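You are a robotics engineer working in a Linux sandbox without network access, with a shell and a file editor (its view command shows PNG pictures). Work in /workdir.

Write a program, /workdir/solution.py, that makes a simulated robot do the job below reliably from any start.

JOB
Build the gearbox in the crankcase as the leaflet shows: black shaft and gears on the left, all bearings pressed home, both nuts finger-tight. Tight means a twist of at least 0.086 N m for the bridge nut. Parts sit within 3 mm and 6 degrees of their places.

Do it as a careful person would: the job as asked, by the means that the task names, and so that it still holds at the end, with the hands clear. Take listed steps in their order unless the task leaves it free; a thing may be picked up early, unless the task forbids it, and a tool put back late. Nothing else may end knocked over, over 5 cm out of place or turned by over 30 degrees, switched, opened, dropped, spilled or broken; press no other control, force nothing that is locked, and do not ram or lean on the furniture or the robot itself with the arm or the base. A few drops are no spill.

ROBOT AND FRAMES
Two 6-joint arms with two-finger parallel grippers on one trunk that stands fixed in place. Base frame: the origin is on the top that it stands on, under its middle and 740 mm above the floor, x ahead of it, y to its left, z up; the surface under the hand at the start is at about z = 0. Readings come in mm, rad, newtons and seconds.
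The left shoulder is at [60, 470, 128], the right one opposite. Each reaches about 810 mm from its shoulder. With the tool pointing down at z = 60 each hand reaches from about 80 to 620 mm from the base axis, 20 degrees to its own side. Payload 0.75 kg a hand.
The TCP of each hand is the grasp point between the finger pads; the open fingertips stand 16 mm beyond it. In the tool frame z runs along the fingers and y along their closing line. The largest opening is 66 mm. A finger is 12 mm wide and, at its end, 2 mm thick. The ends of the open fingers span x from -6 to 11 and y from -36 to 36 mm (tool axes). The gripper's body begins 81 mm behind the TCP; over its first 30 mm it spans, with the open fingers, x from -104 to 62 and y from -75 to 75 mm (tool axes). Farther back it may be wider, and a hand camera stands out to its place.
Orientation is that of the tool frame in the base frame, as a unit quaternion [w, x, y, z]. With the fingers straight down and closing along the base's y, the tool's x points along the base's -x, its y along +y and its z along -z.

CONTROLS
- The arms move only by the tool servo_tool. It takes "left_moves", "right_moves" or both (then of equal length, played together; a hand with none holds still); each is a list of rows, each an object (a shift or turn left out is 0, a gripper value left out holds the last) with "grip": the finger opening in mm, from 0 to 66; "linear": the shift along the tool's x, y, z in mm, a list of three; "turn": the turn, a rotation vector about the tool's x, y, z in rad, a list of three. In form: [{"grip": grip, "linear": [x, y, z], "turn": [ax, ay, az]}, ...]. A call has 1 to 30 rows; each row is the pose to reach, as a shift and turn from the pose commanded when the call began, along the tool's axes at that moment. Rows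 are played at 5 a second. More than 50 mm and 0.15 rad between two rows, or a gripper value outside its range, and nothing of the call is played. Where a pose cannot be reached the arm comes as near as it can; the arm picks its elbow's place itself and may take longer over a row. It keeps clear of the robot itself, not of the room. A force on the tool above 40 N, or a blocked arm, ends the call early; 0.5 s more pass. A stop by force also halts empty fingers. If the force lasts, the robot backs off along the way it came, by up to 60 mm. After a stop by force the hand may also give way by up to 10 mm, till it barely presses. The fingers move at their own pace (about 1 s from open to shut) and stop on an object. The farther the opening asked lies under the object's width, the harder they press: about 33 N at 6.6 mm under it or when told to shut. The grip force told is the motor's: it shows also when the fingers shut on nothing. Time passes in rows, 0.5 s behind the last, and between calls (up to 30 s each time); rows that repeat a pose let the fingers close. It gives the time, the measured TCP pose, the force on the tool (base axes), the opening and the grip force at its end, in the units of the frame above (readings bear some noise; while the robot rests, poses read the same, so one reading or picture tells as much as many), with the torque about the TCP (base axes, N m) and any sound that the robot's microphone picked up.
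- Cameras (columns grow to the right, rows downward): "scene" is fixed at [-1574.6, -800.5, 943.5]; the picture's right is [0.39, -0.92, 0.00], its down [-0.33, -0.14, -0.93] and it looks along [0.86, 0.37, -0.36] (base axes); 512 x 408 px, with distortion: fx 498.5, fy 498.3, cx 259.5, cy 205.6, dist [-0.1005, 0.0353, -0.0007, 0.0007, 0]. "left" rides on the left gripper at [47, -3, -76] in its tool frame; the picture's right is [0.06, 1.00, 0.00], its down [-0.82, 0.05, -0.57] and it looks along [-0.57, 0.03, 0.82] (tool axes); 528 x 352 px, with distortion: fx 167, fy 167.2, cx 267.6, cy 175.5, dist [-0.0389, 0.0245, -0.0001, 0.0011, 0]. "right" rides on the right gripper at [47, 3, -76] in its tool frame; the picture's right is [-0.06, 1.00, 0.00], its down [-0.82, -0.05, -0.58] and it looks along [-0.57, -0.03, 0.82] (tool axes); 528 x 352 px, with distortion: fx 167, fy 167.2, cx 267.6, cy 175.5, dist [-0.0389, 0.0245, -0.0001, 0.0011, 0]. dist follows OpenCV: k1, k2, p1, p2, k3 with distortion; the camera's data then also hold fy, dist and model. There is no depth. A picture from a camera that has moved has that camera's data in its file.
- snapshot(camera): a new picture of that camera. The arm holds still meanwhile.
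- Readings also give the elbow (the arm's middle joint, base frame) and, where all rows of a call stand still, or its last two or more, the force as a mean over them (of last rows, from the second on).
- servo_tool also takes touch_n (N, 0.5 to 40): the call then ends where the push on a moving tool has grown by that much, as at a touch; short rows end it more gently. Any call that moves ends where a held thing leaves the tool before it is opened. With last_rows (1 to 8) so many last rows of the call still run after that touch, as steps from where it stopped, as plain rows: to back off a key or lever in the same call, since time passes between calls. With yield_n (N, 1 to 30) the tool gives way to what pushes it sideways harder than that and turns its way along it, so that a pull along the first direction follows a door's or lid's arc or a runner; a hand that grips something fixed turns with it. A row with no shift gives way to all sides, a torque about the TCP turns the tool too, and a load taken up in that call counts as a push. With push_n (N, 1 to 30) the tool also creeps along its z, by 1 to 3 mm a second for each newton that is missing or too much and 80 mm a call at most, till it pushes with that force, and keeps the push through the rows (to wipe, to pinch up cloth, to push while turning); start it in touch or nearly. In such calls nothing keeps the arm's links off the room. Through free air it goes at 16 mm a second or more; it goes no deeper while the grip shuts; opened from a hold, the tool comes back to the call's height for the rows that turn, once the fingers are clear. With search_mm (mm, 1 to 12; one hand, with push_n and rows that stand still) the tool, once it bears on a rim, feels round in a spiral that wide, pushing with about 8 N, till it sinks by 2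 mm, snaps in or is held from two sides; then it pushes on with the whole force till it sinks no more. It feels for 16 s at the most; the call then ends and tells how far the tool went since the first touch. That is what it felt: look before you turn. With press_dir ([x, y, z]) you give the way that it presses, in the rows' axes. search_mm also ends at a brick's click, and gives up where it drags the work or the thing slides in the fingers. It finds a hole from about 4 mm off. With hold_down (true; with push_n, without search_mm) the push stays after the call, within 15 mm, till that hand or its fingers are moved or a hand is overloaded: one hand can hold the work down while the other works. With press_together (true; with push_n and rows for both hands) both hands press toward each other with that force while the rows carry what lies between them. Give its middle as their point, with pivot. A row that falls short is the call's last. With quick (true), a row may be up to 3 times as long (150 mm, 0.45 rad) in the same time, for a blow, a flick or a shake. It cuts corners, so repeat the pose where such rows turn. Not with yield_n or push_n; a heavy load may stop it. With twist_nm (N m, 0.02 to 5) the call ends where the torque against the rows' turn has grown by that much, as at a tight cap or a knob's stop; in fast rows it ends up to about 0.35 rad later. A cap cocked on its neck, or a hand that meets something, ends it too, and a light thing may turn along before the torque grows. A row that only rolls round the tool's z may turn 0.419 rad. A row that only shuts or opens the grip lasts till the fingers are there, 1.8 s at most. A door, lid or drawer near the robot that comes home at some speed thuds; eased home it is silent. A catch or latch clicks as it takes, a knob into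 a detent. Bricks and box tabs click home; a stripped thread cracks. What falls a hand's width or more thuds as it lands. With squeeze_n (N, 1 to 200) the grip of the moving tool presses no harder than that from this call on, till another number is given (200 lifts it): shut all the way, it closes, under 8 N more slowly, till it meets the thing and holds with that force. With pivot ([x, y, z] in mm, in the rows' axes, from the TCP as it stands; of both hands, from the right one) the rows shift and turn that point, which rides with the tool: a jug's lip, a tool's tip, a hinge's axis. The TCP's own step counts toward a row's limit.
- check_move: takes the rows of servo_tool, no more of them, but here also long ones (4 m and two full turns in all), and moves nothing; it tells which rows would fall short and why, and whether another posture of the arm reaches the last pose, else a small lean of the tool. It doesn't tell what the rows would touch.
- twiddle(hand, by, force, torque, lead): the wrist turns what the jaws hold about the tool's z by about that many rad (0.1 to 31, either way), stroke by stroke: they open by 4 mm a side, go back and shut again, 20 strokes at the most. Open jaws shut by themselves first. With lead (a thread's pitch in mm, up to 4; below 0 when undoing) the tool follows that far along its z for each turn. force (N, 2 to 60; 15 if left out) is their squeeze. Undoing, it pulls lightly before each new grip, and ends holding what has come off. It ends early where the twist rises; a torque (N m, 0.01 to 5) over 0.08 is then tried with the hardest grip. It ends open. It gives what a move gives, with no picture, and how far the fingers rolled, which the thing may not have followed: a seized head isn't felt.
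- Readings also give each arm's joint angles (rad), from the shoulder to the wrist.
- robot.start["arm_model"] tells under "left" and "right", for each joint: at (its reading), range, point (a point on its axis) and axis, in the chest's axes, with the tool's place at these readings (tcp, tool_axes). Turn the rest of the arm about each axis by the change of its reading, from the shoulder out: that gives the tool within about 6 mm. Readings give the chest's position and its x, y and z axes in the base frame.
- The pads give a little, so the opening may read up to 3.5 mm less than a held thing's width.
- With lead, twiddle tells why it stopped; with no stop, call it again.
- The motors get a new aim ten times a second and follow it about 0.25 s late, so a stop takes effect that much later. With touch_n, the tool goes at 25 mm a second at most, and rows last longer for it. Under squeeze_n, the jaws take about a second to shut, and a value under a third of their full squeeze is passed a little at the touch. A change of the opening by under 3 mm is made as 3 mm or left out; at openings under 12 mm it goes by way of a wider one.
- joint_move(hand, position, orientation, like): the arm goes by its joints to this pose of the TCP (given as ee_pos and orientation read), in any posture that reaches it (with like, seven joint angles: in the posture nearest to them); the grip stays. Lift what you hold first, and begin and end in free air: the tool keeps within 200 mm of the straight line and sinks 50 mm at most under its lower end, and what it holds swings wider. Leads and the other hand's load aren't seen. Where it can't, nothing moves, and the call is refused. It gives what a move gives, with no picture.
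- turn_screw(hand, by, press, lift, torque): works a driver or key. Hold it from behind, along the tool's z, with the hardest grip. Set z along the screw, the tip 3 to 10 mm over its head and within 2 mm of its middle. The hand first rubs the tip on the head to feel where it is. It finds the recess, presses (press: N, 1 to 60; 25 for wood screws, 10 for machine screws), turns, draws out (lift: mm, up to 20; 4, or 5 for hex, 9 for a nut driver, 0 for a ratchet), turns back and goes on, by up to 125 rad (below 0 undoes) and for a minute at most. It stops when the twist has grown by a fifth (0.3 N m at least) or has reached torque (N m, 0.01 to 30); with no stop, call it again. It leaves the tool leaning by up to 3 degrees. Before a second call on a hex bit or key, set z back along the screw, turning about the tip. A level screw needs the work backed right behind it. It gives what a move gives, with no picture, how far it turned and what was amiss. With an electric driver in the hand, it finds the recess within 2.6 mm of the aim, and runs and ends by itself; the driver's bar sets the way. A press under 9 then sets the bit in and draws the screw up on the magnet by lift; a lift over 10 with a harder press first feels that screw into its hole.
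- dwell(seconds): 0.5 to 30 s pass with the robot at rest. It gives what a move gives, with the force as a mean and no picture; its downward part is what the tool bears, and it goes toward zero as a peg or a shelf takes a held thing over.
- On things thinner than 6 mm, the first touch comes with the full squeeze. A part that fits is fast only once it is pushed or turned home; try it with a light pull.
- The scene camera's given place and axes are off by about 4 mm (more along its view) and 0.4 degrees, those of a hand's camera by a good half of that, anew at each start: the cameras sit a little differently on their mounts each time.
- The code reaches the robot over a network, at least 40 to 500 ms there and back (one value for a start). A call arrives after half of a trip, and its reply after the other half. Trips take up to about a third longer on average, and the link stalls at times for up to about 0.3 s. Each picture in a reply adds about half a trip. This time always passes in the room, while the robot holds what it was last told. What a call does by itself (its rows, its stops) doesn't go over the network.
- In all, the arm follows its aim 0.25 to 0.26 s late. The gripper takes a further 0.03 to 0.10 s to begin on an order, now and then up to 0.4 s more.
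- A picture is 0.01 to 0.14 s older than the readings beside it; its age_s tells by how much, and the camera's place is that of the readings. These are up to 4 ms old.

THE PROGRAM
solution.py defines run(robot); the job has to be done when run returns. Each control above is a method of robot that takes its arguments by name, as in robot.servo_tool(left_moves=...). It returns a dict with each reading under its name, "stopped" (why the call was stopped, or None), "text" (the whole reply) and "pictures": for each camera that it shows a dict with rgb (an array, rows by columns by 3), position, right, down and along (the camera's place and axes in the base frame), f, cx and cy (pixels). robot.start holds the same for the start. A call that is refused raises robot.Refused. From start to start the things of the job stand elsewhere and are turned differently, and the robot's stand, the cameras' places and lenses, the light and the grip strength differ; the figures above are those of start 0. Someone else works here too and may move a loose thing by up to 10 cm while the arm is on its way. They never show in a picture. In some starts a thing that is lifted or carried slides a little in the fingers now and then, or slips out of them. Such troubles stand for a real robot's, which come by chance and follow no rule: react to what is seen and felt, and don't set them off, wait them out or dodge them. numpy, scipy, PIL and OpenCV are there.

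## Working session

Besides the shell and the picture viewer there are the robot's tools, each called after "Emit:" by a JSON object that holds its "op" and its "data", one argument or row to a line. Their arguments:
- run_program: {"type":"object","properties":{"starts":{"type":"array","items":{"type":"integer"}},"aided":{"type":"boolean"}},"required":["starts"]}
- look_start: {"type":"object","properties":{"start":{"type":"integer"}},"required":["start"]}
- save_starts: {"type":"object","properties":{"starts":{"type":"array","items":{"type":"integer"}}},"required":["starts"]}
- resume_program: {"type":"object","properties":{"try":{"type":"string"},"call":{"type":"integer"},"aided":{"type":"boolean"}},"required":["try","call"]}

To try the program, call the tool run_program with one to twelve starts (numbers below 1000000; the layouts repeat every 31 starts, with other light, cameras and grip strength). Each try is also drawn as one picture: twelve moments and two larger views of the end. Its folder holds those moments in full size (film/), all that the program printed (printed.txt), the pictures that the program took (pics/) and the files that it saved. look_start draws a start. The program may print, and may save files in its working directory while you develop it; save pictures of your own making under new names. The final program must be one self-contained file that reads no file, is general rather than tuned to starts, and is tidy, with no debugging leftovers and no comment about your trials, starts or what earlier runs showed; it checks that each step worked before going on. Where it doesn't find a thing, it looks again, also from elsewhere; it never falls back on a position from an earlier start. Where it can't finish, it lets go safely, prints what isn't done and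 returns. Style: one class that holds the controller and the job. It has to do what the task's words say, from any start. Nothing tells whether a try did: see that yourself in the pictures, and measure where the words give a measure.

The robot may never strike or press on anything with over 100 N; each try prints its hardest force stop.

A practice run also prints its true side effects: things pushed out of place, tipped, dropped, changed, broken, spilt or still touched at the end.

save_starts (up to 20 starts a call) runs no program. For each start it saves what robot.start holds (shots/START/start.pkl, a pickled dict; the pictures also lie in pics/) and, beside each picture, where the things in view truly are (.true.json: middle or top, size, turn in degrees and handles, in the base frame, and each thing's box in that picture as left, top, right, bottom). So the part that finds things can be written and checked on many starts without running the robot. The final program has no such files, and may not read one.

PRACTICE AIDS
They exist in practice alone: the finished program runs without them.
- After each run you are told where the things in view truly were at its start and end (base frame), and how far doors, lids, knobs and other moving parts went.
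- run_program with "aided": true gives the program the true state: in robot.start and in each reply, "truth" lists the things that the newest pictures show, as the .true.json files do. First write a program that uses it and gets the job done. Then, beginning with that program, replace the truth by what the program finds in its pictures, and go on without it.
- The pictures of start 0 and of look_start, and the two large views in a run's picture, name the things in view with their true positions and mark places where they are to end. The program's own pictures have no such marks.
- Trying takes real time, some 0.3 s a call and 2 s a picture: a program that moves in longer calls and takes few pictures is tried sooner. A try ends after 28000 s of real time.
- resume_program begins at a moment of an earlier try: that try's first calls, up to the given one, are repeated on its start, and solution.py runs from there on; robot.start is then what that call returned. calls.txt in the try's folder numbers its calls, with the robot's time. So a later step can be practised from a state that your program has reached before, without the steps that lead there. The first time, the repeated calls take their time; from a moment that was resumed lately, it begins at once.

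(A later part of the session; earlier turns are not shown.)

Emit:
{"op": "run_program", "data": {
  "starts": [93,94,95,96,98,99,101,102,103,104,105,107],
  "aided": true
}}

```text
start 93: the program ran to its end; ended at 497 s after 205 calls; force stops 0; side effects: none; picture: runs/058_start93/film.png
truly, at the start (base frame, mm): main shaft middle [478.0, 319.0, 11.0], turned -140.0 degrees; output shaft middle [383.0, 286.0, 56.0], turned -110.0 degrees; white ringed silver gear middle [237.0, -201.0, 6.0], turned -66.0 degrees; red ringed black gear middle [101.0, 276.0, 6.0], turned -24.0 degrees; red ringed silver gear middle [332.0, -123.0, 6.0], turned 61.0 degrees; yellow ringed black gear middle [173.0, 338.0, 6.0], turned -66.0 degrees; yellow ringed silver gear middle [109.0, -86.0, 6.0], turned 36.0 degrees; blue ringed black gear middle [180.0, 157.0, 6.0], turned -98.0 degrees; blue ringed silver gear middle [131.0, -212.0, 6.0], turned 152.0 degrees; brass spacer middle [445.0, 445.0, 4.0], turned 50.0 degrees; bearing bridge middle [453.0, -185.0, 5.0], turned -56.0 degrees; front sprocket middle [220.0, -433.0, 6.0], turned -29.0 degrees; large bearing middle [315.0, 194.0, 5.0], turned -180.0 degrees; large bearing middle [302.0, 271.0, 5.0], turned -106.0 degrees; small bearing middle [243.0, 305.0, 4.0], turned 94.0 degrees; bridge nut middle [332.0, -279.0, 5.0], turned -106.0 degrees
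truly, at the end (base frame, mm): main shaft middle [118.0, 89.0, 11.0], turned 40.0 degrees; output shaft middle [292.0, -3.0, 43.0], turned -67.0 degrees; white ringed silver gear middle [237.0, -201.0, 6.0], turned -66.0 degrees; red ringed black gear middle [101.0, 276.0, 6.0], turned -24.0 degrees; red ringed silver gear middle [332.0, -123.0, 6.0], turned 61.0 degrees; yellow ringed black gear middle [173.0, 338.0, 6.0], turned -66.0 degrees; yellow ringed silver gear middle [109.0, -86.0, 6.0], turned 36.0 degrees; blue ringed black gear middle [180.0, 157.0, 6.0], turned -98.0 degrees; blue ringed silver gear middle [131.0, -212.0, 6.0], turned 152.0 degrees; brass spacer middle [114.0, 170.0, 4.0], turned 153.0 degrees; brass spacer middle [445.0, 445.0, 4.0], turned 50.0 degrees; bearing bridge middle [453.0, -185.0, 5.0], turned -56.0 degrees; front sprocket middle [220.0, -433.0, 6.0], turned -29.0 degrees; large bearing middle [276.0, 71.0, 35.0], turned 47.0 degrees; large bearing middle [276.0, 29.0, 35.0], turned -30.0 degrees; small bearing middle [243.0, 305.0, 4.0], turned 94.0 degrees
Trouble: the output shaft slipped in the fingers.
 "/workdir/dev.py", line 37, in attempt
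    save(s,str(key)); ok=Gearbox.attempt(s,logged,step)
                         ~~~~~~~~~~~~~~~^^^^^^^^^^^^^^^
  File "/workdir/gearbox.py", line 2012, in attempt
    action(*arguments)
    ~~~~~~^^^^^^^^^^^^
  File "/workdir/dev.py", line 34, in logged
    try: action(step)
         ~~~~~~^^^^^^
  File "/workdir/gearbox.py", line 1965, in fit
    offset = self.trace(step) if step.begun and self.missing(step.name) else None
             ~~~~~~~~~~^^^^^^
  File "/workdir/inj2.py", line 39, in trace
    raise SystemExit('collected')
SystemExit: collected

start 94: the program ran to its end; ended at 660 s after 323 calls; force stops 0; side effects: none; picture: runs/058_start94/film.png
truly, at the start (base frame, mm): main shaft middle [392.0, 263.0, 42.0], turned 76.0 degrees; output shaft middle [430.0, 75.0, 56.0], turned -93.0 degrees; white ringed silver gear middle [223.0, -298.0, 6.0], turned -30.0 degrees; red ringed silver gear middle [386.0, -227.0, 6.0], turned 167.0 degrees; yellow ringed silver gear middle [98.0, -72.0, 6.0], turned -90.0 degrees; blue ringed silver gear middle [251.0, -418.0, 6.0], turned 129.0 degrees; brass spacer middle [428.0, 323.0, 4.0], turned -95.0 degrees; brass spacer middle [382.0, 363.0, 4.0], turned 3.0 degrees; bearing bridge middle [530.0, -347.0, 5.0], turned -155.0 degrees; front sprocket middle [199.0, -547.0, 6.0], turned -92.0 degrees; large bearing middle [317.0, 187.0, 5.0], turned -96.0 degrees; small bearing middle [315.0, 126.0, 4.0], turned -117.0 degrees; bridge nut middle [473.0, -436.0, 5.0], turned 158.0 degrees; small bearing middle [279.0, 326.0, 4.0], turned -72.0 degrees; bridge nut middle [227.0, -489.0, 5.0], turned -23.0 degrees
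truly, at the end (base frame, mm): main shaft middle [392.0, 263.0, 42.0], turned 76.0 degrees; output shaft middle [276.0, -71.0, 80.0], turned -58.0 degrees; white ringed silver gear middle [223.0, -298.0, 6.0], turned -30.0 degrees; red ringed silver gear middle [386.0, -227.0, 6.0], turned 167.0 degrees; yellow ringed black gear middle [177.0, 318.0, 6.0], turned -81.0 degrees; yellow ringed silver gear middle [98.0, -72.0, 6.0], turned -90.0 degrees; blue ringed black gear middle [123.0, 64.0, 6.0], turned 171.0 degrees; blue ringed silver gear middle [251.0, -418.0, 6.0], turned 129.0 degrees; brass spacer middle [382.0, 363.0, 4.0], turned 3.0 degrees; bearing bridge middle [530.0, -347.0, 5.0], turned -155.0 degrees; front sprocket middle [199.0, -547.0, 6.0], turned -92.0 degrees; large bearing middle [276.0, -29.0, 35.0], turned 18.0 degrees; large bearing middle [276.0, -71.0, 35.0], turned -67.0 degrees; small bearing middle [315.0, 126.0, 4.0], turned -117.0 degrees; bridge nut middle [473.0, -436.0, 5.0], turned 158.0 degrees; small bearing middle [279.0, 326.0, 4.0], turned -72.0 degrees
Trouble: the large bearing does not go in.
Trouble: the large bearing slipped in the fingers.
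Trouble: the large bearing does not go in.
Trouble: the output shaft slipped in the fingers.
 "/workdir/dev.py", line 37, in attempt
    save(s,str(key)); ok=Gearbox.attempt(s,logged,step)
                         ~~~~~~~~~~~~~~~^^^^^^^^^^^^^^^
  File "/workdir/gearbox.py", line 2012, in attempt
    action(*arguments)
    ~~~~~~^^^^^^^^^^^^
  File "/workdir/dev.py", line 34, in logged
    try: action(step)
         ~~~~~~^^^^^^
  File "/workdir/gearbox.py", line 1965, in fit
    offset = self.trace(step) if step.begun and self.missing(step.name) else None
             ~~~~~~~~~~^^^^^^
  File "/workdir/inj2.py", line 39, in trace
    raise SystemExit('collected')
SystemExit: collected

start 95: the program ran to its end; ended at 447 s after 187 calls; force stops 0; side effects: none; picture: runs/058_start95/film.png
truly, at the start (base frame, mm): output shaft middle [412.0, 331.0, 56.0], turned -88.0 degrees; white ringed silver gear middle [234.0, -130.0, 6.0], turned -73.0 degrees; red ringed black gear middle [171.0, 328.0, 6.0], turned 68.0 degrees; red ringed silver gear middle [335.0, -2.0, 6.0], turned -151.0 degrees; yellow ringed black gear middle [112.0, 337.0, 6.0], turned 1.0 degrees; yellow ringed silver gear middle [128.0, -18.0, 6.0], turned 145.0 degrees; blue ringed black gear middle [178.0, 167.0, 6.0], turned -73.0 degrees; blue ringed silver gear middle [255.0, -239.0, 6.0], turned -49.0 degrees; brass spacer middle [412.0, 465.0, 4.0], turned 101.0 degrees; brass spacer middle [361.0, 470.0, 4.0], turned 2.0 degrees; bearing bridge middle [441.0, -205.0, 5.0], turned 39.0 degrees; front sprocket middle [144.0, -260.0, 6.0], turned 107.0 degrees; large bearing middle [253.0, 312.0, 5.0], turned 114.0 degrees; large bearing middle [332.0,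 329.0, 5.0], turned -164.0 degrees; small bearing middle [317.0, 417.0, 4.0], turned -158.0 degrees; bridge nut middle [328.0, -180.0, 5.0], turned 19.0 degrees
truly, at the end (base frame, mm): main shaft middle [565.0, 411.0, 42.0], turned -143.0 degrees; output shaft middle [308.0, 133.0, 39.0], turned 156.0 degrees; white ringed silver gear middle [234.0, -130.0, 6.0], turned -73.0 degrees; red ringed black gear middle [171.0, 328.0, 6.0], turned 68.0 degrees; red ringed silver gear middle [335.0, -2.0, 6.0], turned -151.0 degrees; yellow ringed black gear middle [112.0, 337.0, 6.0], turned 1.0 degrees; yellow ringed silver gear middle [128.0, -18.0, 6.0], turned 145.0 degrees; blue ringed black gear middle [178.0, 167.0, 6.0], turned -73.0 degrees; blue ringed silver gear middle [255.0, -239.0, 6.0], turned -49.0 degrees; brass spacer middle [412.0, 465.0, 4.0], turned 101.0 degrees; brass spacer middle [361.0, 470.0, 4.0], turned 2.0 degrees; bearing bridge middle [441.0, -205.0, 5.0], turned 39.0 degrees; front sprocket middle [144.0, -260.0, 6.0], turned 107.0 degrees; large bearing middle [276.0, 171.0, 35.0], turned 8.0 degrees; large bearing middle [276.0, 129.0, 35.0], turned 179.0 degrees; small bearing middle [317.0, 417.0, 4.0], turned -158.0 degrees
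Trouble: the output shaft slipped in the fingers.
 "/workdir/dev.py", line 37, in attempt
    save(s,str(key)); ok=Gearbox.attempt(s,logged,step)
                         ~~~~~~~~~~~~~~~^^^^^^^^^^^^^^^
  File "/workdir/gearbox.py", line 2012, in attempt
    action(*arguments)
    ~~~~~~^^^^^^^^^^^^
  File "/workdir/dev.py", line 34, in logged
    try: action(step)
         ~~~~~~^^^^^^
  File "/workdir/gearbox.py", line 1965, in fit
    offset = self.trace(step) if step.begun and self.missing(step.name) else None
             ~~~~~~~~~~^^^^^^
  File "/workdir/inj2.py", line 39, in trace
    raise SystemExit('collected')
SystemExit: collected

start 96: the program ran to its end; ended at 533 s after 214 calls; force stops 0; side effects: none; picture: runs/058_start96/film.png
truly, at the start (base frame, mm): main shaft middle [464.0, 393.0, 42.0], turned -98.0 degrees; output shaft middle [403.0, 274.0, 56.0], turned -94.0 degrees; white ringed silver gear middle [224.0, -123.0, 6.0], turned -91.0 degrees; red ringed black gear middle [196.0, 369.0, 6.0], turned 77.0 degrees; red ringed silver gear middle [282.0, -13.0, 6.0], turned -23.0 degrees; yellow ringed black gear middle [267.0, 516.0, 6.0], turned -18.0 degrees; blue ringed black gear middle [223.0, 300.0, 6.0], turned -108.0 degrees; blue ringed silver gear middle [209.0, -231.0, 6.0], turned -103.0 degrees; brass spacer middle [182.0, 427.0, 4.0], turned 9.0 degrees; brass spacer middle [472.0, 437.0, 4.0], turned 19.0 degrees; bearing bridge middle [425.0, -109.0, 5.0], turned -93.0 degrees; front sprocket middle [335.0, -106.0, 6.0], turned 88.0 degrees; large bearing middle [298.0, 299.0, 5.0], turned 152.0 degrees; large bearing middle [322.0, 425.0, 5.0], turned 115.0 degrees; small bearing middle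 [380.0, 419.0, 4.0], turned -9.0 degrees; bridge nut middle [292.0, -174.0, 5.0], turned 29.0 degrees
truly, at the end (base frame, mm): main shaft middle [464.0, 393.0, 42.0], turned -98.0 degrees; output shaft middle [352.0, 167.0, 46.0], turned -147.0 degrees; white ringed silver gear middle [224.0, -123.0, 6.0], turned -91.0 degrees; red ringed black gear middle [196.0, 369.0, 6.0], turned 77.0 degrees; red ringed silver gear middle [282.0, -13.0, 6.0], turned -23.0 degrees; yellow ringed black gear middle [267.0, 516.0, 6.0], turned -18.0 degrees; yellow ringed silver gear middle [107.0, 12.0, 6.0], turned -33.0 degrees; blue ringed black gear middle [223.0, 300.0, 6.0], turned -108.0 degrees; blue ringed silver gear middle [209.0, -231.0, 6.0], turned -103.0 degrees; brass spacer middle [182.0, 427.0, 4.0], turned 9.0 degrees; brass spacer middle [472.0, 437.0, 4.0], turned 19.0 degrees; bearing bridge middle [425.0, -109.0, 5.0], turned -93.0 degrees; front sprocket middle [335.0, -106.0, 6.0], turned 88.0 degrees; large bearing middle [276.0, 171.0, 35.0], turned -178.0 degrees; large bearing middle [276.0, 129.0, 35.0], turned 70.0 degrees; small bearing middle [380.0, 419.0, 4.0], turned -9.0 degrees
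Trouble: the output shaft slipped in the fingers.
 "/workdir/dev.py", line 37, in attempt
    save(s,str(key)); ok=Gearbox.attempt(s,logged,step)
                         ~~~~~~~~~~~~~~~^^^^^^^^^^^^^^^
  File "/workdir/gearbox.py", line 2012, in attempt
    action(*arguments)
    ~~~~~~^^^^^^^^^^^^
  File "/workdir/dev.py", line 34, in logged
    try: action(step)
         ~~~~~~^^^^^^
  File "/workdir/gearbox.py", line 1965, in fit
    offset = self.trace(step) if step.begun and self.missing(step.name) else None
             ~~~~~~~~~~^^^^^^
  File "/workdir/inj2.py", line 39, in trace
    raise SystemExit('collected')
SystemExit: collected

start 98: the program ran to its end; ended at 442 s after 193 calls; force stops 0; side effects: none; picture: runs/058_start98/film.png
truly, at the start (base frame, mm): main shaft middle [384.0, 158.0, 42.0], turned 69.0 degrees; output shaft middle [456.0, 80.0, 56.0], turned -87.0 degrees; white ringed silver gear middle [205.0, -308.0, 6.0], turned 95.0 degrees; red ringed black gear middle [138.0, 224.0, 6.0], turned 93.0 degrees; red ringed silver gear middle [396.0, -57.0, 6.0], turned -143.0 degrees; yellow ringed black gear middle [207.0, 370.0, 6.0], turned 73.0 degrees; yellow ringed silver gear middle [176.0, -193.0, 6.0], turned 164.0 degrees; blue ringed black gear middle [104.0, 91.0, 6.0], turned -149.0 degrees; blue ringed silver gear middle [41.0, -175.0, 6.0], turned -56.0 degrees; brass spacer middle [243.0, 497.0, 4.0], turned 29.0 degrees; brass spacer middle [399.0, 212.0, 4.0], turned 97.0 degrees; bearing bridge middle [441.0, -299.0, 5.0], turned 91.0 degrees; front sprocket middle [323.0, -447.0, 6.0], turned -155.0 degrees; large bearing middle [209.0, 146.0, 5.0], turned -86.0 degrees; large bearing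 middle [271.0, 192.0, 5.0], turned -66.0 degrees; small bearing middle [397.0, 285.0, 4.0], turned -125.0 degrees
truly, at the end (base frame, mm): main shaft middle [384.0, 158.0, 42.0], turned 69.0 degrees; output shaft middle [286.0, -11.0, 49.0], turned -72.0 degrees; white ringed silver gear middle [205.0, -308.0, 6.0], turned 95.0 degrees; red ringed black gear middle [138.0, 224.0, 6.0], turned 93.0 degrees; red ringed silver gear middle [396.0, -57.0, 6.0], turned -143.0 degrees; yellow ringed black gear middle [207.0, 370.0, 6.0], turned 73.0 degrees; yellow ringed silver gear middle [176.0, -193.0, 6.0], turned 164.0 degrees; blue ringed black gear middle [104.0, 91.0, 6.0], turned -149.0 degrees; blue ringed silver gear middle [41.0, -175.0, 6.0], turned -56.0 degrees; brass spacer middle [243.0, 497.0, 4.0], turned 29.0 degrees; brass spacer middle [399.0, 212.0, 4.0], turned 97.0 degrees; bearing bridge middle [441.0, -299.0, 5.0], turned 91.0 degrees; front sprocket middle [323.0, -447.0, 6.0], turned -155.0 degrees; large bearing middle [276.0, -21.0, 35.0], turned -69.0 degrees; large bearing middle [276.0, 21.0, 35.0], turned -126.0 degrees; small bearing middle [397.0, 285.0, 4.0], turned -125.0 degrees
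Trouble: the large bearing is not where it was.
Trouble: the output shaft slipped in the fingers.
 "/workdir/dev.py", line 37, in attempt
    save(s,str(key)); ok=Gearbox.attempt(s,logged,step)
                         ~~~~~~~~~~~~~~~^^^^^^^^^^^^^^^
  File "/workdir/gearbox.py", line 2012, in attempt
    action(*arguments)
    ~~~~~~^^^^^^^^^^^^
  File "/workdir/dev.py", line 34, in logged
    try: action(step)
         ~~~~~~^^^^^^
  File "/workdir/gearbox.py", line 1965, in fit
    offset = self.trace(step) if step.begun and self.missing(step.name) else None
             ~~~~~~~~~~^^^^^^
  File "/workdir/inj2.py", line 39, in trace
    raise SystemExit('collected')
SystemExit: collected

start 99: the program ran to its end; ended at 801 s after 284 calls; force stops 0; side effects: none; picture: runs/058_start99/film.png
truly, at the start (base frame, mm): main shaft middle [338.0, 130.0, 42.0], turned 59.0 degrees; output shaft middle [436.0, 142.0, 56.0], turned -78.0 degrees; white ringed silver gear middle [199.0, -329.0, 6.0], turned -104.0 degrees; red ringed black gear middle [186.0, 145.0, 6.0], turned -133.0 degrees; red ringed silver gear middle [382.0, -216.0, 6.0], turned -109.0 degrees; yellow ringed black gear middle [136.0, 322.0, 6.0], turned 27.0 degrees; yellow ringed silver gear middle [278.0, -243.0, 6.0], turned 169.0 degrees; blue ringed black gear middle [155.0, -75.0, 6.0], turned 56.0 degrees; blue ringed silver gear middle [216.0, -423.0, 6.0], turned -45.0 degrees; brass spacer middle [162.0, 256.0, 4.0], turned 121.0 degrees; brass spacer middle [518.0, 346.0, 4.0], turned -175.0 degrees; bearing bridge middle [386.0, -446.0, 5.0], turned -88.0 degrees; front sprocket middle [127.0, -197.0, 6.0], turned 131.0 degrees; large bearing middle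 [237.0, 86.0, 5.0], turned 171.0 degrees; large bearing middle [261.0, 238.0, 5.0], turned -84.0 degrees; small bearing middle [412.0, 270.0, 4.0], turned -87.0 degrees
truly, at the end (base frame, mm): main shaft middle [338.0, 130.0, 42.0], turned 59.0 degrees; output shaft middle [436.0, 142.0, 56.0], turned -78.0 degrees; white ringed silver gear middle [199.0, -329.0, 6.0], turned -104.0 degrees; red ringed black gear middle [186.0, 145.0, 6.0], turned -133.0 degrees; red ringed silver gear middle [382.0, -216.0, 6.0], turned -109.0 degrees; yellow ringed black gear middle [136.0, 322.0, 6.0], turned 27.0 degrees; yellow ringed silver gear middle [278.0, -243.0, 6.0], turned 169.0 degrees; blue ringed black gear middle [155.0, -75.0, 6.0], turned 56.0 degrees; blue ringed silver gear middle [216.0, -423.0, 6.0], turned -45.0 degrees; brass spacer middle [162.0, 256.0, 4.0], turned 121.0 degrees; brass spacer middle [518.0, 346.0, 4.0], turned -175.0 degrees; bearing bridge middle [386.0, -446.0, 5.0], turned -88.0 degrees; front sprocket middle [127.0, -197.0, 6.0], turned 131.0 degrees; large bearing middle [237.0, 86.0, 5.0], turned 171.0 degrees; large bearing middle [261.0, 238.0, 5.0], turned -84.0 degrees; bridge nut middle [264.0, -313.0, 5.0], turned 111.0 degrees
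py", line 1139, in shift
    return self.play(arm, [*via, start + lead, angles + load + lead], **options)
           ~~~~~~~~~^^^^^^^^^^^^^^^^^^^^^^^^^^^^^^^^^^^^^^^^^^^^^^^^^^^^^^^^^^^^
  File "/workdir/gearbox.py", line 1110, in play
    stopped = self.call("servo_tool", **{arm.side + "_moves": rows}, **options)
  File "/workdir/inj2.py", line 16, in call
    return Dev.call(s,control,**k)
           ~~~~~~~~^^^^^^^^^^^^^^^
  File "/workdir/dev.py", line 16, in call
    if s.robot.t>s.cap: raise SystemExit('time cap')
                        ^^^^^^^^^^^^^^^^^^^^^^^^^^^^
SystemExit: time cap

start 101: the program ran to its end; ended at 489 s after 199 calls; force stops 0; side effects: none; picture: runs/058_start101/film.png
truly, at the start (base frame, mm): main shaft middle [486.0, 348.0, 42.0], turned -43.0 degrees; output shaft middle [431.0, 199.0, 56.0], turned -110.0 degrees; white ringed silver gear middle [94.0, -212.0, 6.0], turned -42.0 degrees; red ringed black gear middle [265.0, 226.0, 6.0], turned 78.0 degrees; red ringed silver gear middle [417.0, -28.0, 6.0], turned -161.0 degrees; yellow ringed black gear middle [172.0, 369.0, 6.0], turned -170.0 degrees; yellow ringed silver gear middle [123.0, -87.0, 6.0], turned 25.0 degrees; blue ringed black gear middle [108.0, 106.0, 6.0], turned -157.0 degrees; blue ringed silver gear middle [226.0, -262.0, 6.0], turned -23.0 degrees; brass spacer middle [404.0, 519.0, 4.0], turned -50.0 degrees; brass spacer middle [362.0, 337.0, 4.0], turned 102.0 degrees; bearing bridge middle [506.0, -231.0, 5.0], turned 104.0 degrees; front sprocket middle [383.0, -166.0, 6.0], turned -86.0 degrees; large bearing middle [475.0, 67.0, 5.0], turned 169.0 degrees; large bearing middle [281.0, 298.0, 5.0], turned 51.0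 degrees; small bearing middle [358.0, 404.0, 4.0], turned 56.0 degrees
truly, at the end (base frame, mm): main shaft middle [486.0, 348.0, 42.0], turned -43.0 degrees; output shaft middle [309.0, 22.0, 39.0], turned 163.0 degrees; white ringed silver gear middle [94.0, -212.0, 6.0], turned -42.0 degrees; red ringed black gear middle [265.0, 226.0, 6.0], turned 78.0 degrees; red ringed silver gear middle [417.0, -28.0, 6.0], turned -161.0 degrees; yellow ringed black gear middle [172.0, 369.0, 6.0], turned -170.0 degrees; yellow ringed silver gear middle [123.0, -87.0, 6.0], turned 25.0 degrees; blue ringed black gear middle [108.0, 106.0, 6.0], turned -157.0 degrees; blue ringed silver gear middle [226.0, -262.0, 6.0], turned -23.0 degrees; brass spacer middle [404.0, 519.0, 4.0], turned -50.0 degrees; brass spacer middle [362.0, 337.0, 4.0], turned 102.0 degrees; bearing bridge middle [506.0, -231.0, 5.0], turned 104.0 degrees; front sprocket middle [383.0, -166.0, 6.0], turned -86.0 degrees; large bearing middle [276.0, 71.0, 35.0], turned -70.0 degrees; large bearing middle [276.0, 29.0, 35.0], turned 113.0 degrees; small bearing middle [358.0, 404.0, 4.0], turned 56.0 degrees
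Trouble: the output shaft slipped in the fingers.
 "/workdir/dev.py", line 37, in attempt
    save(s,str(key)); ok=Gearbox.attempt(s,logged,step)
                         ~~~~~~~~~~~~~~~^^^^^^^^^^^^^^^
  File "/workdir/gearbox.py", line 2012, in attempt
    action(*arguments)
    ~~~~~~^^^^^^^^^^^^
  File "/workdir/dev.py", line 34, in logged
    try: action(step)
         ~~~~~~^^^^^^
  File "/workdir/gearbox.py", line 1965, in fit
    offset = self.trace(step) if step.begun and self.missing(step.name) else None
             ~~~~~~~~~~^^^^^^
  File "/workdir/inj2.py", line 39, in trace
    raise SystemExit('collected')
SystemExit: collected

start 102: the program ran to its end; ended at 474 s after 188 calls; force stops 0; side effects: none; picture: runs/058_start102/film.png
truly, at the start (base frame, mm): main shaft middle [458.0, 228.0, 42.0], turned 139.0 degrees; output shaft middle [400.0, 192.0, 56.0], turned -85.0 degrees; white ringed silver gear middle [172.0, -199.0, 6.0], turned 105.0 degrees; red ringed black gear middle [185.0, 271.0, 6.0], turned 82.0 degrees; red ringed silver gear middle [270.0, -266.0, 6.0], turned 116.0 degrees; yellow ringed black gear middle [46.0, 223.0, 6.0], turned -19.0 degrees; yellow ringed silver gear middle [293.0, -140.0, 6.0], turned -106.0 degrees; blue ringed black gear middle [148.0, 170.0, 6.0], turned 159.0 degrees; blue ringed silver gear middle [125.0, -281.0, 6.0], turned -164.0 degrees; brass spacer middle [518.0, 261.0, 4.0], turned -61.0 degrees; brass spacer middle [248.0, 341.0, 4.0], turned -30.0 degrees; bearing bridge middle [415.0, -422.0, 5.0], turned -174.0 degrees; front sprocket middle [192.0, -450.0, 6.0], turned 143.0 degrees; large bearing middle [286.0, 144.0, 5.0], turned -138.0 degrees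; large bearing middle [324.0, 242.0, 5.0], turned -77.0 degrees; small bearing middle [321.0, 309.0, 4.0], turned 5.0 degrees
truly, at the end (base frame, mm): main shaft middle [458.0, 228.0, 42.0], turned 139.0 degrees; output shaft middle [305.0, 24.0, 39.0], turned -7.0 degrees; white ringed silver gear middle [172.0, -199.0, 6.0], turned 105.0 degrees; red ringed black gear middle [185.0, 271.0, 6.0], turned 82.0 degrees; red ringed silver gear middle [270.0, -266.0, 6.0], turned 116.0 degrees; yellow ringed black gear middle [46.0, 223.0, 6.0], turned -19.0 degrees; yellow ringed silver gear middle [293.0, -140.0, 6.0], turned -106.0 degrees; blue ringed black gear middle [148.0, 170.0, 6.0], turned 159.0 degrees; blue ringed silver gear middle [125.0, -281.0, 6.0], turned -164.0 degrees; brass spacer middle [518.0, 261.0, 4.0], turned -61.0 degrees; brass spacer middle [248.0, 341.0, 4.0], turned -30.0 degrees; bearing bridge middle [415.0, -422.0, 5.0], turned -174.0 degrees; front sprocket middle [192.0, -450.0, 6.0], turned 143.0 degrees; large bearing middle [276.0, 21.0, 35.0], turned -123.0 degrees; large bearing middle [276.0, -21.0, 35.0], turned -122.0 degrees; small bearing middle [321.0, 309.0, 4.0], turned 5.0 degrees
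Trouble: the output shaft slipped in the fingers.
 "/workdir/dev.py", line 37, in attempt
    save(s,str(key)); ok=Gearbox.attempt(s,logged,step)
                         ~~~~~~~~~~~~~~~^^^^^^^^^^^^^^^
  File "/workdir/gearbox.py", line 2012, in attempt
    action(*arguments)
    ~~~~~~^^^^^^^^^^^^
  File "/workdir/dev.py", line 34, in logged
    try: action(step)
         ~~~~~~^^^^^^
  File "/workdir/gearbox.py", line 1965, in fit
    offset = self.trace(step) if step.begun and self.missing(step.name) else None
             ~~~~~~~~~~^^^^^^
  File "/workdir/inj2.py", line 39, in trace
    raise SystemExit('collected')
SystemExit: collected

start 103: the program ran to its end; ended at 440 s after 188 calls; force stops 0; side effects: none; picture: runs/058_start103/film.png
truly, at the start (base frame, mm): main shaft middle [354.0, 311.0, 42.0], turned 119.0 degrees; output shaft middle [412.0, 221.0, 56.0], turned -92.0 degrees; white ringed silver gear middle [219.0, -167.0, 6.0], turned -88.0 degrees; red ringed black gear middle [204.0, 312.0, 6.0], turned 91.0 degrees; red ringed silver gear middle [401.0, -78.0, 6.0], turned -102.0 degrees; yellow ringed black gear middle [131.0, 308.0, 6.0], turned 60.0 degrees; yellow ringed silver gear middle [86.0, -167.0, 6.0], turned -108.0 degrees; blue ringed black gear middle [135.0, 206.0, 6.0], turned -47.0 degrees; blue ringed silver gear middle [147.0, -255.0, 6.0], turned -17.0 degrees; brass spacer middle [420.0, 367.0, 4.0], turned 89.0 degrees; brass spacer middle [208.0, 503.0, 4.0], turned 165.0 degrees; bearing bridge middle [541.0, -202.0, 5.0], turned 165.0 degrees; front sprocket middle [368.0, -415.0, 6.0], turned -142.0 degrees; large bearing middle [345.0, 212.0, 5.0], turned -71.0 degrees; large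 bearing middle [256.0, 221.0, 5.0], turned 83.0 degrees; small bearing middle [292.0, 371.0, 4.0], turned -73.0 degrees
truly, at the end (base frame, mm): main shaft middle [354.0, 311.0, 42.0], turned 119.0 degrees; output shaft middle [325.0, 77.0, 41.0], turned 140.0 degrees; white ringed silver gear middle [219.0, -167.0, 6.0], turned -88.0 degrees; red ringed black gear middle [204.0, 312.0, 6.0], turned 91.0 degrees; red ringed silver gear middle [401.0, -78.0, 6.0], turned -102.0 degrees; yellow ringed black gear middle [131.0, 308.0, 6.0], turned 60.0 degrees; yellow ringed silver gear middle [86.0, -167.0, 6.0], turned -108.0 degrees; blue ringed black gear middle [135.0, 206.0, 6.0], turned -47.0 degrees; blue ringed silver gear middle [147.0, -255.0, 6.0], turned -17.0 degrees; brass spacer middle [420.0, 367.0, 4.0], turned 89.0 degrees; brass spacer middle [208.0, 503.0, 4.0], turned 165.0 degrees; bearing bridge middle [541.0, -202.0, 5.0], turned 165.0 degrees; front sprocket middle [368.0, -415.0, 6.0], turned -142.0 degrees; large bearing middle [276.0, 71.0, 35.0], turned -99.0 degrees; large bearing middle [276.0, 29.0, 35.0], turned 83.0 degrees; small bearing middle [292.0, 371.0, 4.0], turned -73.0 degrees
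Trouble: the output shaft slipped in the fingers.
 "/workdir/dev.py", line 37, in attempt
    save(s,str(key)); ok=Gearbox.attempt(s,logged,step)
                         ~~~~~~~~~~~~~~~^^^^^^^^^^^^^^^
  File "/workdir/gearbox.py", line 2012, in attempt
    action(*arguments)
    ~~~~~~^^^^^^^^^^^^
  File "/workdir/dev.py", line 34, in logged
    try: action(step)
         ~~~~~~^^^^^^
  File "/workdir/gearbox.py", line 1965, in fit
    offset = self.trace(step) if step.begun and self.missing(step.name) else None
             ~~~~~~~~~~^^^^^^
  File "/workdir/inj2.py", line 39, in trace
    raise SystemExit('collected')
SystemExit: collected

start 104: the program ran to its end; ended at 508 s after 203 calls; force stops 0; side effects: none; picture: runs/058_start104/film.png
truly, at the start (base frame, mm): main shaft middle [397.0, 170.0, 49.0], turned -91.0 degrees; output shaft middle [396.0, 100.0, 56.0], turned -91.0 degrees; white ringed silver gear middle [260.0, -326.0, 6.0], turned -97.0 degrees; red ringed black gear middle [230.0, 123.0, 6.0], turned -58.0 degrees; red ringed silver gear middle [299.0, -228.0, 6.0], turned -114.0 degrees; yellow ringed black gear middle [207.0, 362.0, 6.0], turned -123.0 degrees; yellow ringed silver gear middle [151.0, -63.0, 6.0], turned 55.0 degrees; blue ringed black gear middle [137.0, 127.0, 6.0], turned 14.0 degrees; blue ringed silver gear middle [60.0, -338.0, 6.0], turned -115.0 degrees; brass spacer middle [200.0, 297.0, 4.0], turned 169.0 degrees; brass spacer middle [415.0, 248.0, 4.0], turned 76.0 degrees; bearing bridge middle [508.0, -420.0, 5.0], turned -83.0 degrees; front sprocket middle [302.0, -508.0, 6.0], turned 168.0 degrees; large bearing middle [320.0, 94.0, 5.0], turned -36.0 degrees; large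 bearing middle [240.0, 216.0, 5.0], turned 176.0 degrees; small bearing middle [324.0, 200.0, 4.0], turned 175.0 degrees
truly, at the end (base frame, mm): main shaft middle [397.0, 171.0, 49.0], turned -91.0 degrees; output shaft middle [305.0, -10.0, 39.0], turned -9.0 degrees; white ringed silver gear middle [260.0, -326.0, 6.0], turned -97.0 degrees; red ringed black gear middle [230.0, 123.0, 6.0], turned -58.0 degrees; red ringed silver gear middle [299.0, -228.0, 6.0], turned -114.0 degrees; yellow ringed black gear middle [207.0, 362.0, 6.0], turned -123.0 degrees; yellow ringed silver gear middle [151.0, -63.0, 6.0], turned 55.0 degrees; blue ringed black gear middle [137.0, 127.0, 6.0], turned 14.0 degrees; blue ringed silver gear middle [60.0, -338.0, 6.0], turned -115.0 degrees; brass spacer middle [200.0, 297.0, 4.0], turned 169.0 degrees; brass spacer middle [415.0, 248.0, 4.0], turned 76.0 degrees; bearing bridge middle [508.0, -420.0, 5.0], turned -83.0 degrees; front sprocket middle [302.0, -508.0, 6.0], turned 168.0 degrees; large bearing middle [276.0, -29.0, 35.0], turned -37.0 degrees; large bearing middle [276.0, -71.0, 35.0], turned 86.0 degrees; small bearing middle [324.0, 200.0, 4.0], turned 175.0 degrees
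Trouble: the output shaft slipped in the fingers.
 "/workdir/dev.py", line 37, in attempt
    save(s,str(key)); ok=Gearbox.attempt(s,logged,step)
                         ~~~~~~~~~~~~~~~^^^^^^^^^^^^^^^
  File "/workdir/gearbox.py", line 2012, in attempt
    action(*arguments)
    ~~~~~~^^^^^^^^^^^^
  File "/workdir/dev.py", line 34, in logged
    try: action(step)
         ~~~~~~^^^^^^
  File "/workdir/gearbox.py", line 1965, in fit
    offset = self.trace(step) if step.begun and self.missing(step.name) else None
             ~~~~~~~~~~^^^^^^
  File "/workdir/inj2.py", line 39, in trace
    raise SystemExit('collected')
SystemExit: collected

start 105: the program ran to its end; ended at 417 s after 200 calls; force stops 0; side effects: none; picture: runs/058_start105/film.png
truly, at the start (base frame, mm): main shaft middle [513.0, 306.0, 42.0], turned -141.0 degrees; output shaft middle [379.0, 249.0, 56.0], turned -93.0 degrees; white ringed silver gear middle [204.0, -146.0, 6.0], turned 151.0 degrees; red ringed black gear middle [204.0, 357.0, 6.0], turned 21.0 degrees; red ringed silver gear middle [401.0, -109.0, 6.0], turned -96.0 degrees; yellow ringed black gear middle [268.0, 461.0, 6.0], turned 2.0 degrees; yellow ringed silver gear middle [304.0, -113.0, 6.0], turned 101.0 degrees; blue ringed silver gear middle [174.0, -254.0, 6.0], turned 150.0 degrees; brass spacer middle [144.0, 249.0, 4.0], turned -50.0 degrees; bearing bridge middle [507.0, -243.0, 5.0], turned -1.0 degrees; front sprocket middle [375.0, -354.0, 6.0], turned 71.0 degrees; large bearing middle [227.0, 270.0, 5.0], turned -117.0 degrees; large bearing middle [315.0, 349.0, 5.0], turned -116.0 degrees; small bearing middle [421.0, 432.0, 4.0], turned -115.0 degrees; bridge nut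 middle [291.0, -240.0, 5.0], turned -179.0 degrees; small bearing middle [391.0, 589.0, 4.0], turned 60.0 degrees
truly, at the end (base frame, mm): main shaft middle [513.0, 306.0, 42.0], turned -141.0 degrees; output shaft middle [309.0, 116.0, 39.0], turned 168.0 degrees; white ringed silver gear middle [204.0, -146.0, 6.0], turned 151.0 degrees; red ringed black gear middle [204.0, 357.0, 6.0], turned 21.0 degrees; red ringed silver gear middle [401.0, -109.0, 6.0], turned -96.0 degrees; yellow ringed black gear middle [268.0, 461.0, 6.0], turned 2.0 degrees; yellow ringed silver gear middle [304.0, -113.0, 6.0], turned 101.0 degrees; blue ringed black gear middle [73.0, 187.0, 6.0], turned 50.0 degrees; brass spacer middle [580.0, 306.0, 4.0], turned 98.0 degrees; bearing bridge middle [507.0, -243.0, 5.0], turned -1.0 degrees; front sprocket middle [375.0, -354.0, 6.0], turned 71.0 degrees; large bearing middle [276.0, 121.0, 35.0], turned -56.0 degrees; large bearing middle [276.0, 79.0, 35.0], turned -146.0 degrees; small bearing middle [421.0, 432.0, 4.0], turned -115.0 degrees; bridge nut middle [291.0, -240.0, 5.0], turned -179.0 degrees; small bearing middle [391.0, 589.0, 4.0], turned 60.0 degrees
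Trouble: the output shaft slipped in the fingers.
 "/workdir/dev.py", line 37, in attempt
    save(s,str(key)); ok=Gearbox.attempt(s,logged,step)
                         ~~~~~~~~~~~~~~~^^^^^^^^^^^^^^^
  File "/workdir/gearbox.py", line 2012, in attempt
    action(*arguments)
    ~~~~~~^^^^^^^^^^^^
  File "/workdir/dev.py", line 34, in logged
    try: action(step)
         ~~~~~~^^^^^^
  File "/workdir/gearbox.py", line 1965, in fit
    offset = self.trace(step) if step.begun and self.missing(step.name) else None
             ~~~~~~~~~~^^^^^^
  File "/workdir/inj2.py", line 39, in trace
    raise SystemExit('collected')
SystemExit: collected

start 107: the program ran to its end; ended at 483 s after 204 calls; force stops 0; side effects: none; picture: runs/058_start107/film.png
truly, at the start (base frame, mm): main shaft middle [458.0, 136.0, 42.0], turned -152.0 degrees; output shaft middle [406.0, 35.0, 56.0], turned -90.0 degrees; red ringed black gear middle [244.0, 16.0, 6.0], turned -74.0 degrees; red ringed silver gear middle [297.0, -295.0, 6.0], turned 49.0 degrees; yellow ringed black gear middle [156.0, 198.0, 6.0], turned 27.0 degrees; yellow ringed silver gear middle [89.0, -182.0, 6.0], turned -163.0 degrees; blue ringed silver gear middle [190.0, -354.0, 6.0], turned 34.0 degrees; brass spacer middle [445.0, -29.0, 4.0], turned -43.0 degrees; brass spacer middle [572.0, 212.0, 4.0], turned 42.0 degrees; bearing bridge middle [157.0, -640.0, 5.0], turned 161.0 degrees; front sprocket middle [407.0, -417.0, 6.0], turned -122.0 degrees; large bearing middle [333.0, -19.0, 5.0], turned -83.0 degrees; large bearing middle [283.0, 83.0, 5.0], turned 22.0 degrees; small bearing middle [313.0, 141.0, 4.0], turned -81.0 degrees; bridge nut middle [385.0, -333.0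, 5.0], turned 109.0 degrees; small bearing middle [436.0, 196.0, 4.0], turned 170.0 degrees
truly, at the end (base frame, mm): main shaft middle [458.0, 136.0, 42.0], turned -152.0 degrees; output shaft middle [324.0, -174.0, 39.0], turned 174.0 degrees; white ringed silver gear middle [91.0, -311.0, 6.0], turned -103.0 degrees; red ringed black gear middle [244.0, 16.0, 6.0], turned -74.0 degrees; red ringed silver gear middle [297.0, -295.0, 6.0], turned 49.0 degrees; yellow ringed black gear middle [156.0, 198.0, 6.0], turned 27.0 degrees; yellow ringed silver gear middle [89.0, -182.0, 6.0], turned -163.0 degrees; blue ringed black gear middle [163.0, -2.0, 6.0], turned -61.0 degrees; blue ringed silver gear middle [190.0, -354.0, 6.0], turned 34.0 degrees; brass spacer middle [445.0, -29.0, 4.0], turned -43.0 degrees; brass spacer middle [572.0, 212.0, 4.0], turned 42.0 degrees; bearing bridge middle [157.0, -640.0, 5.0], turned 161.0 degrees; front sprocket middle [407.0, -417.0, 6.0], turned -122.0 degrees; large bearing middle [276.0, -129.0, 35.0], turned -82.0 degrees; large bearing middle [276.0, -171.0, 35.0], turned 22.0 degrees; small bearing middle [313.0, 141.0, 4.0], turned -81.0 degrees
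Trouble: the output shaft slipped in the fingers.
 "/workdir/dev.py", line 37, in attempt
    save(s,str(key)); ok=Gearbox.attempt(s,logged,step)
                         ~~~~~~~~~~~~~~~^^^^^^^^^^^^^^^
  File "/workdir/gearbox.py", line 2012, in attempt
    action(*arguments)
    ~~~~~~^^^^^^^^^^^^
  File "/workdir/dev.py", line 34, in logged
    try: action(step)
         ~~~~~~^^^^^^
  File "/workdir/gearbox.py", line 1965, in fit
    offset = self.trace(step) if step.begun and self.missing(step.name) else None
             ~~~~~~~~~~^^^^^^
  File "/workdir/inj2.py", line 39, in trace
    raise SystemExit('collected')
SystemExit: collected
```

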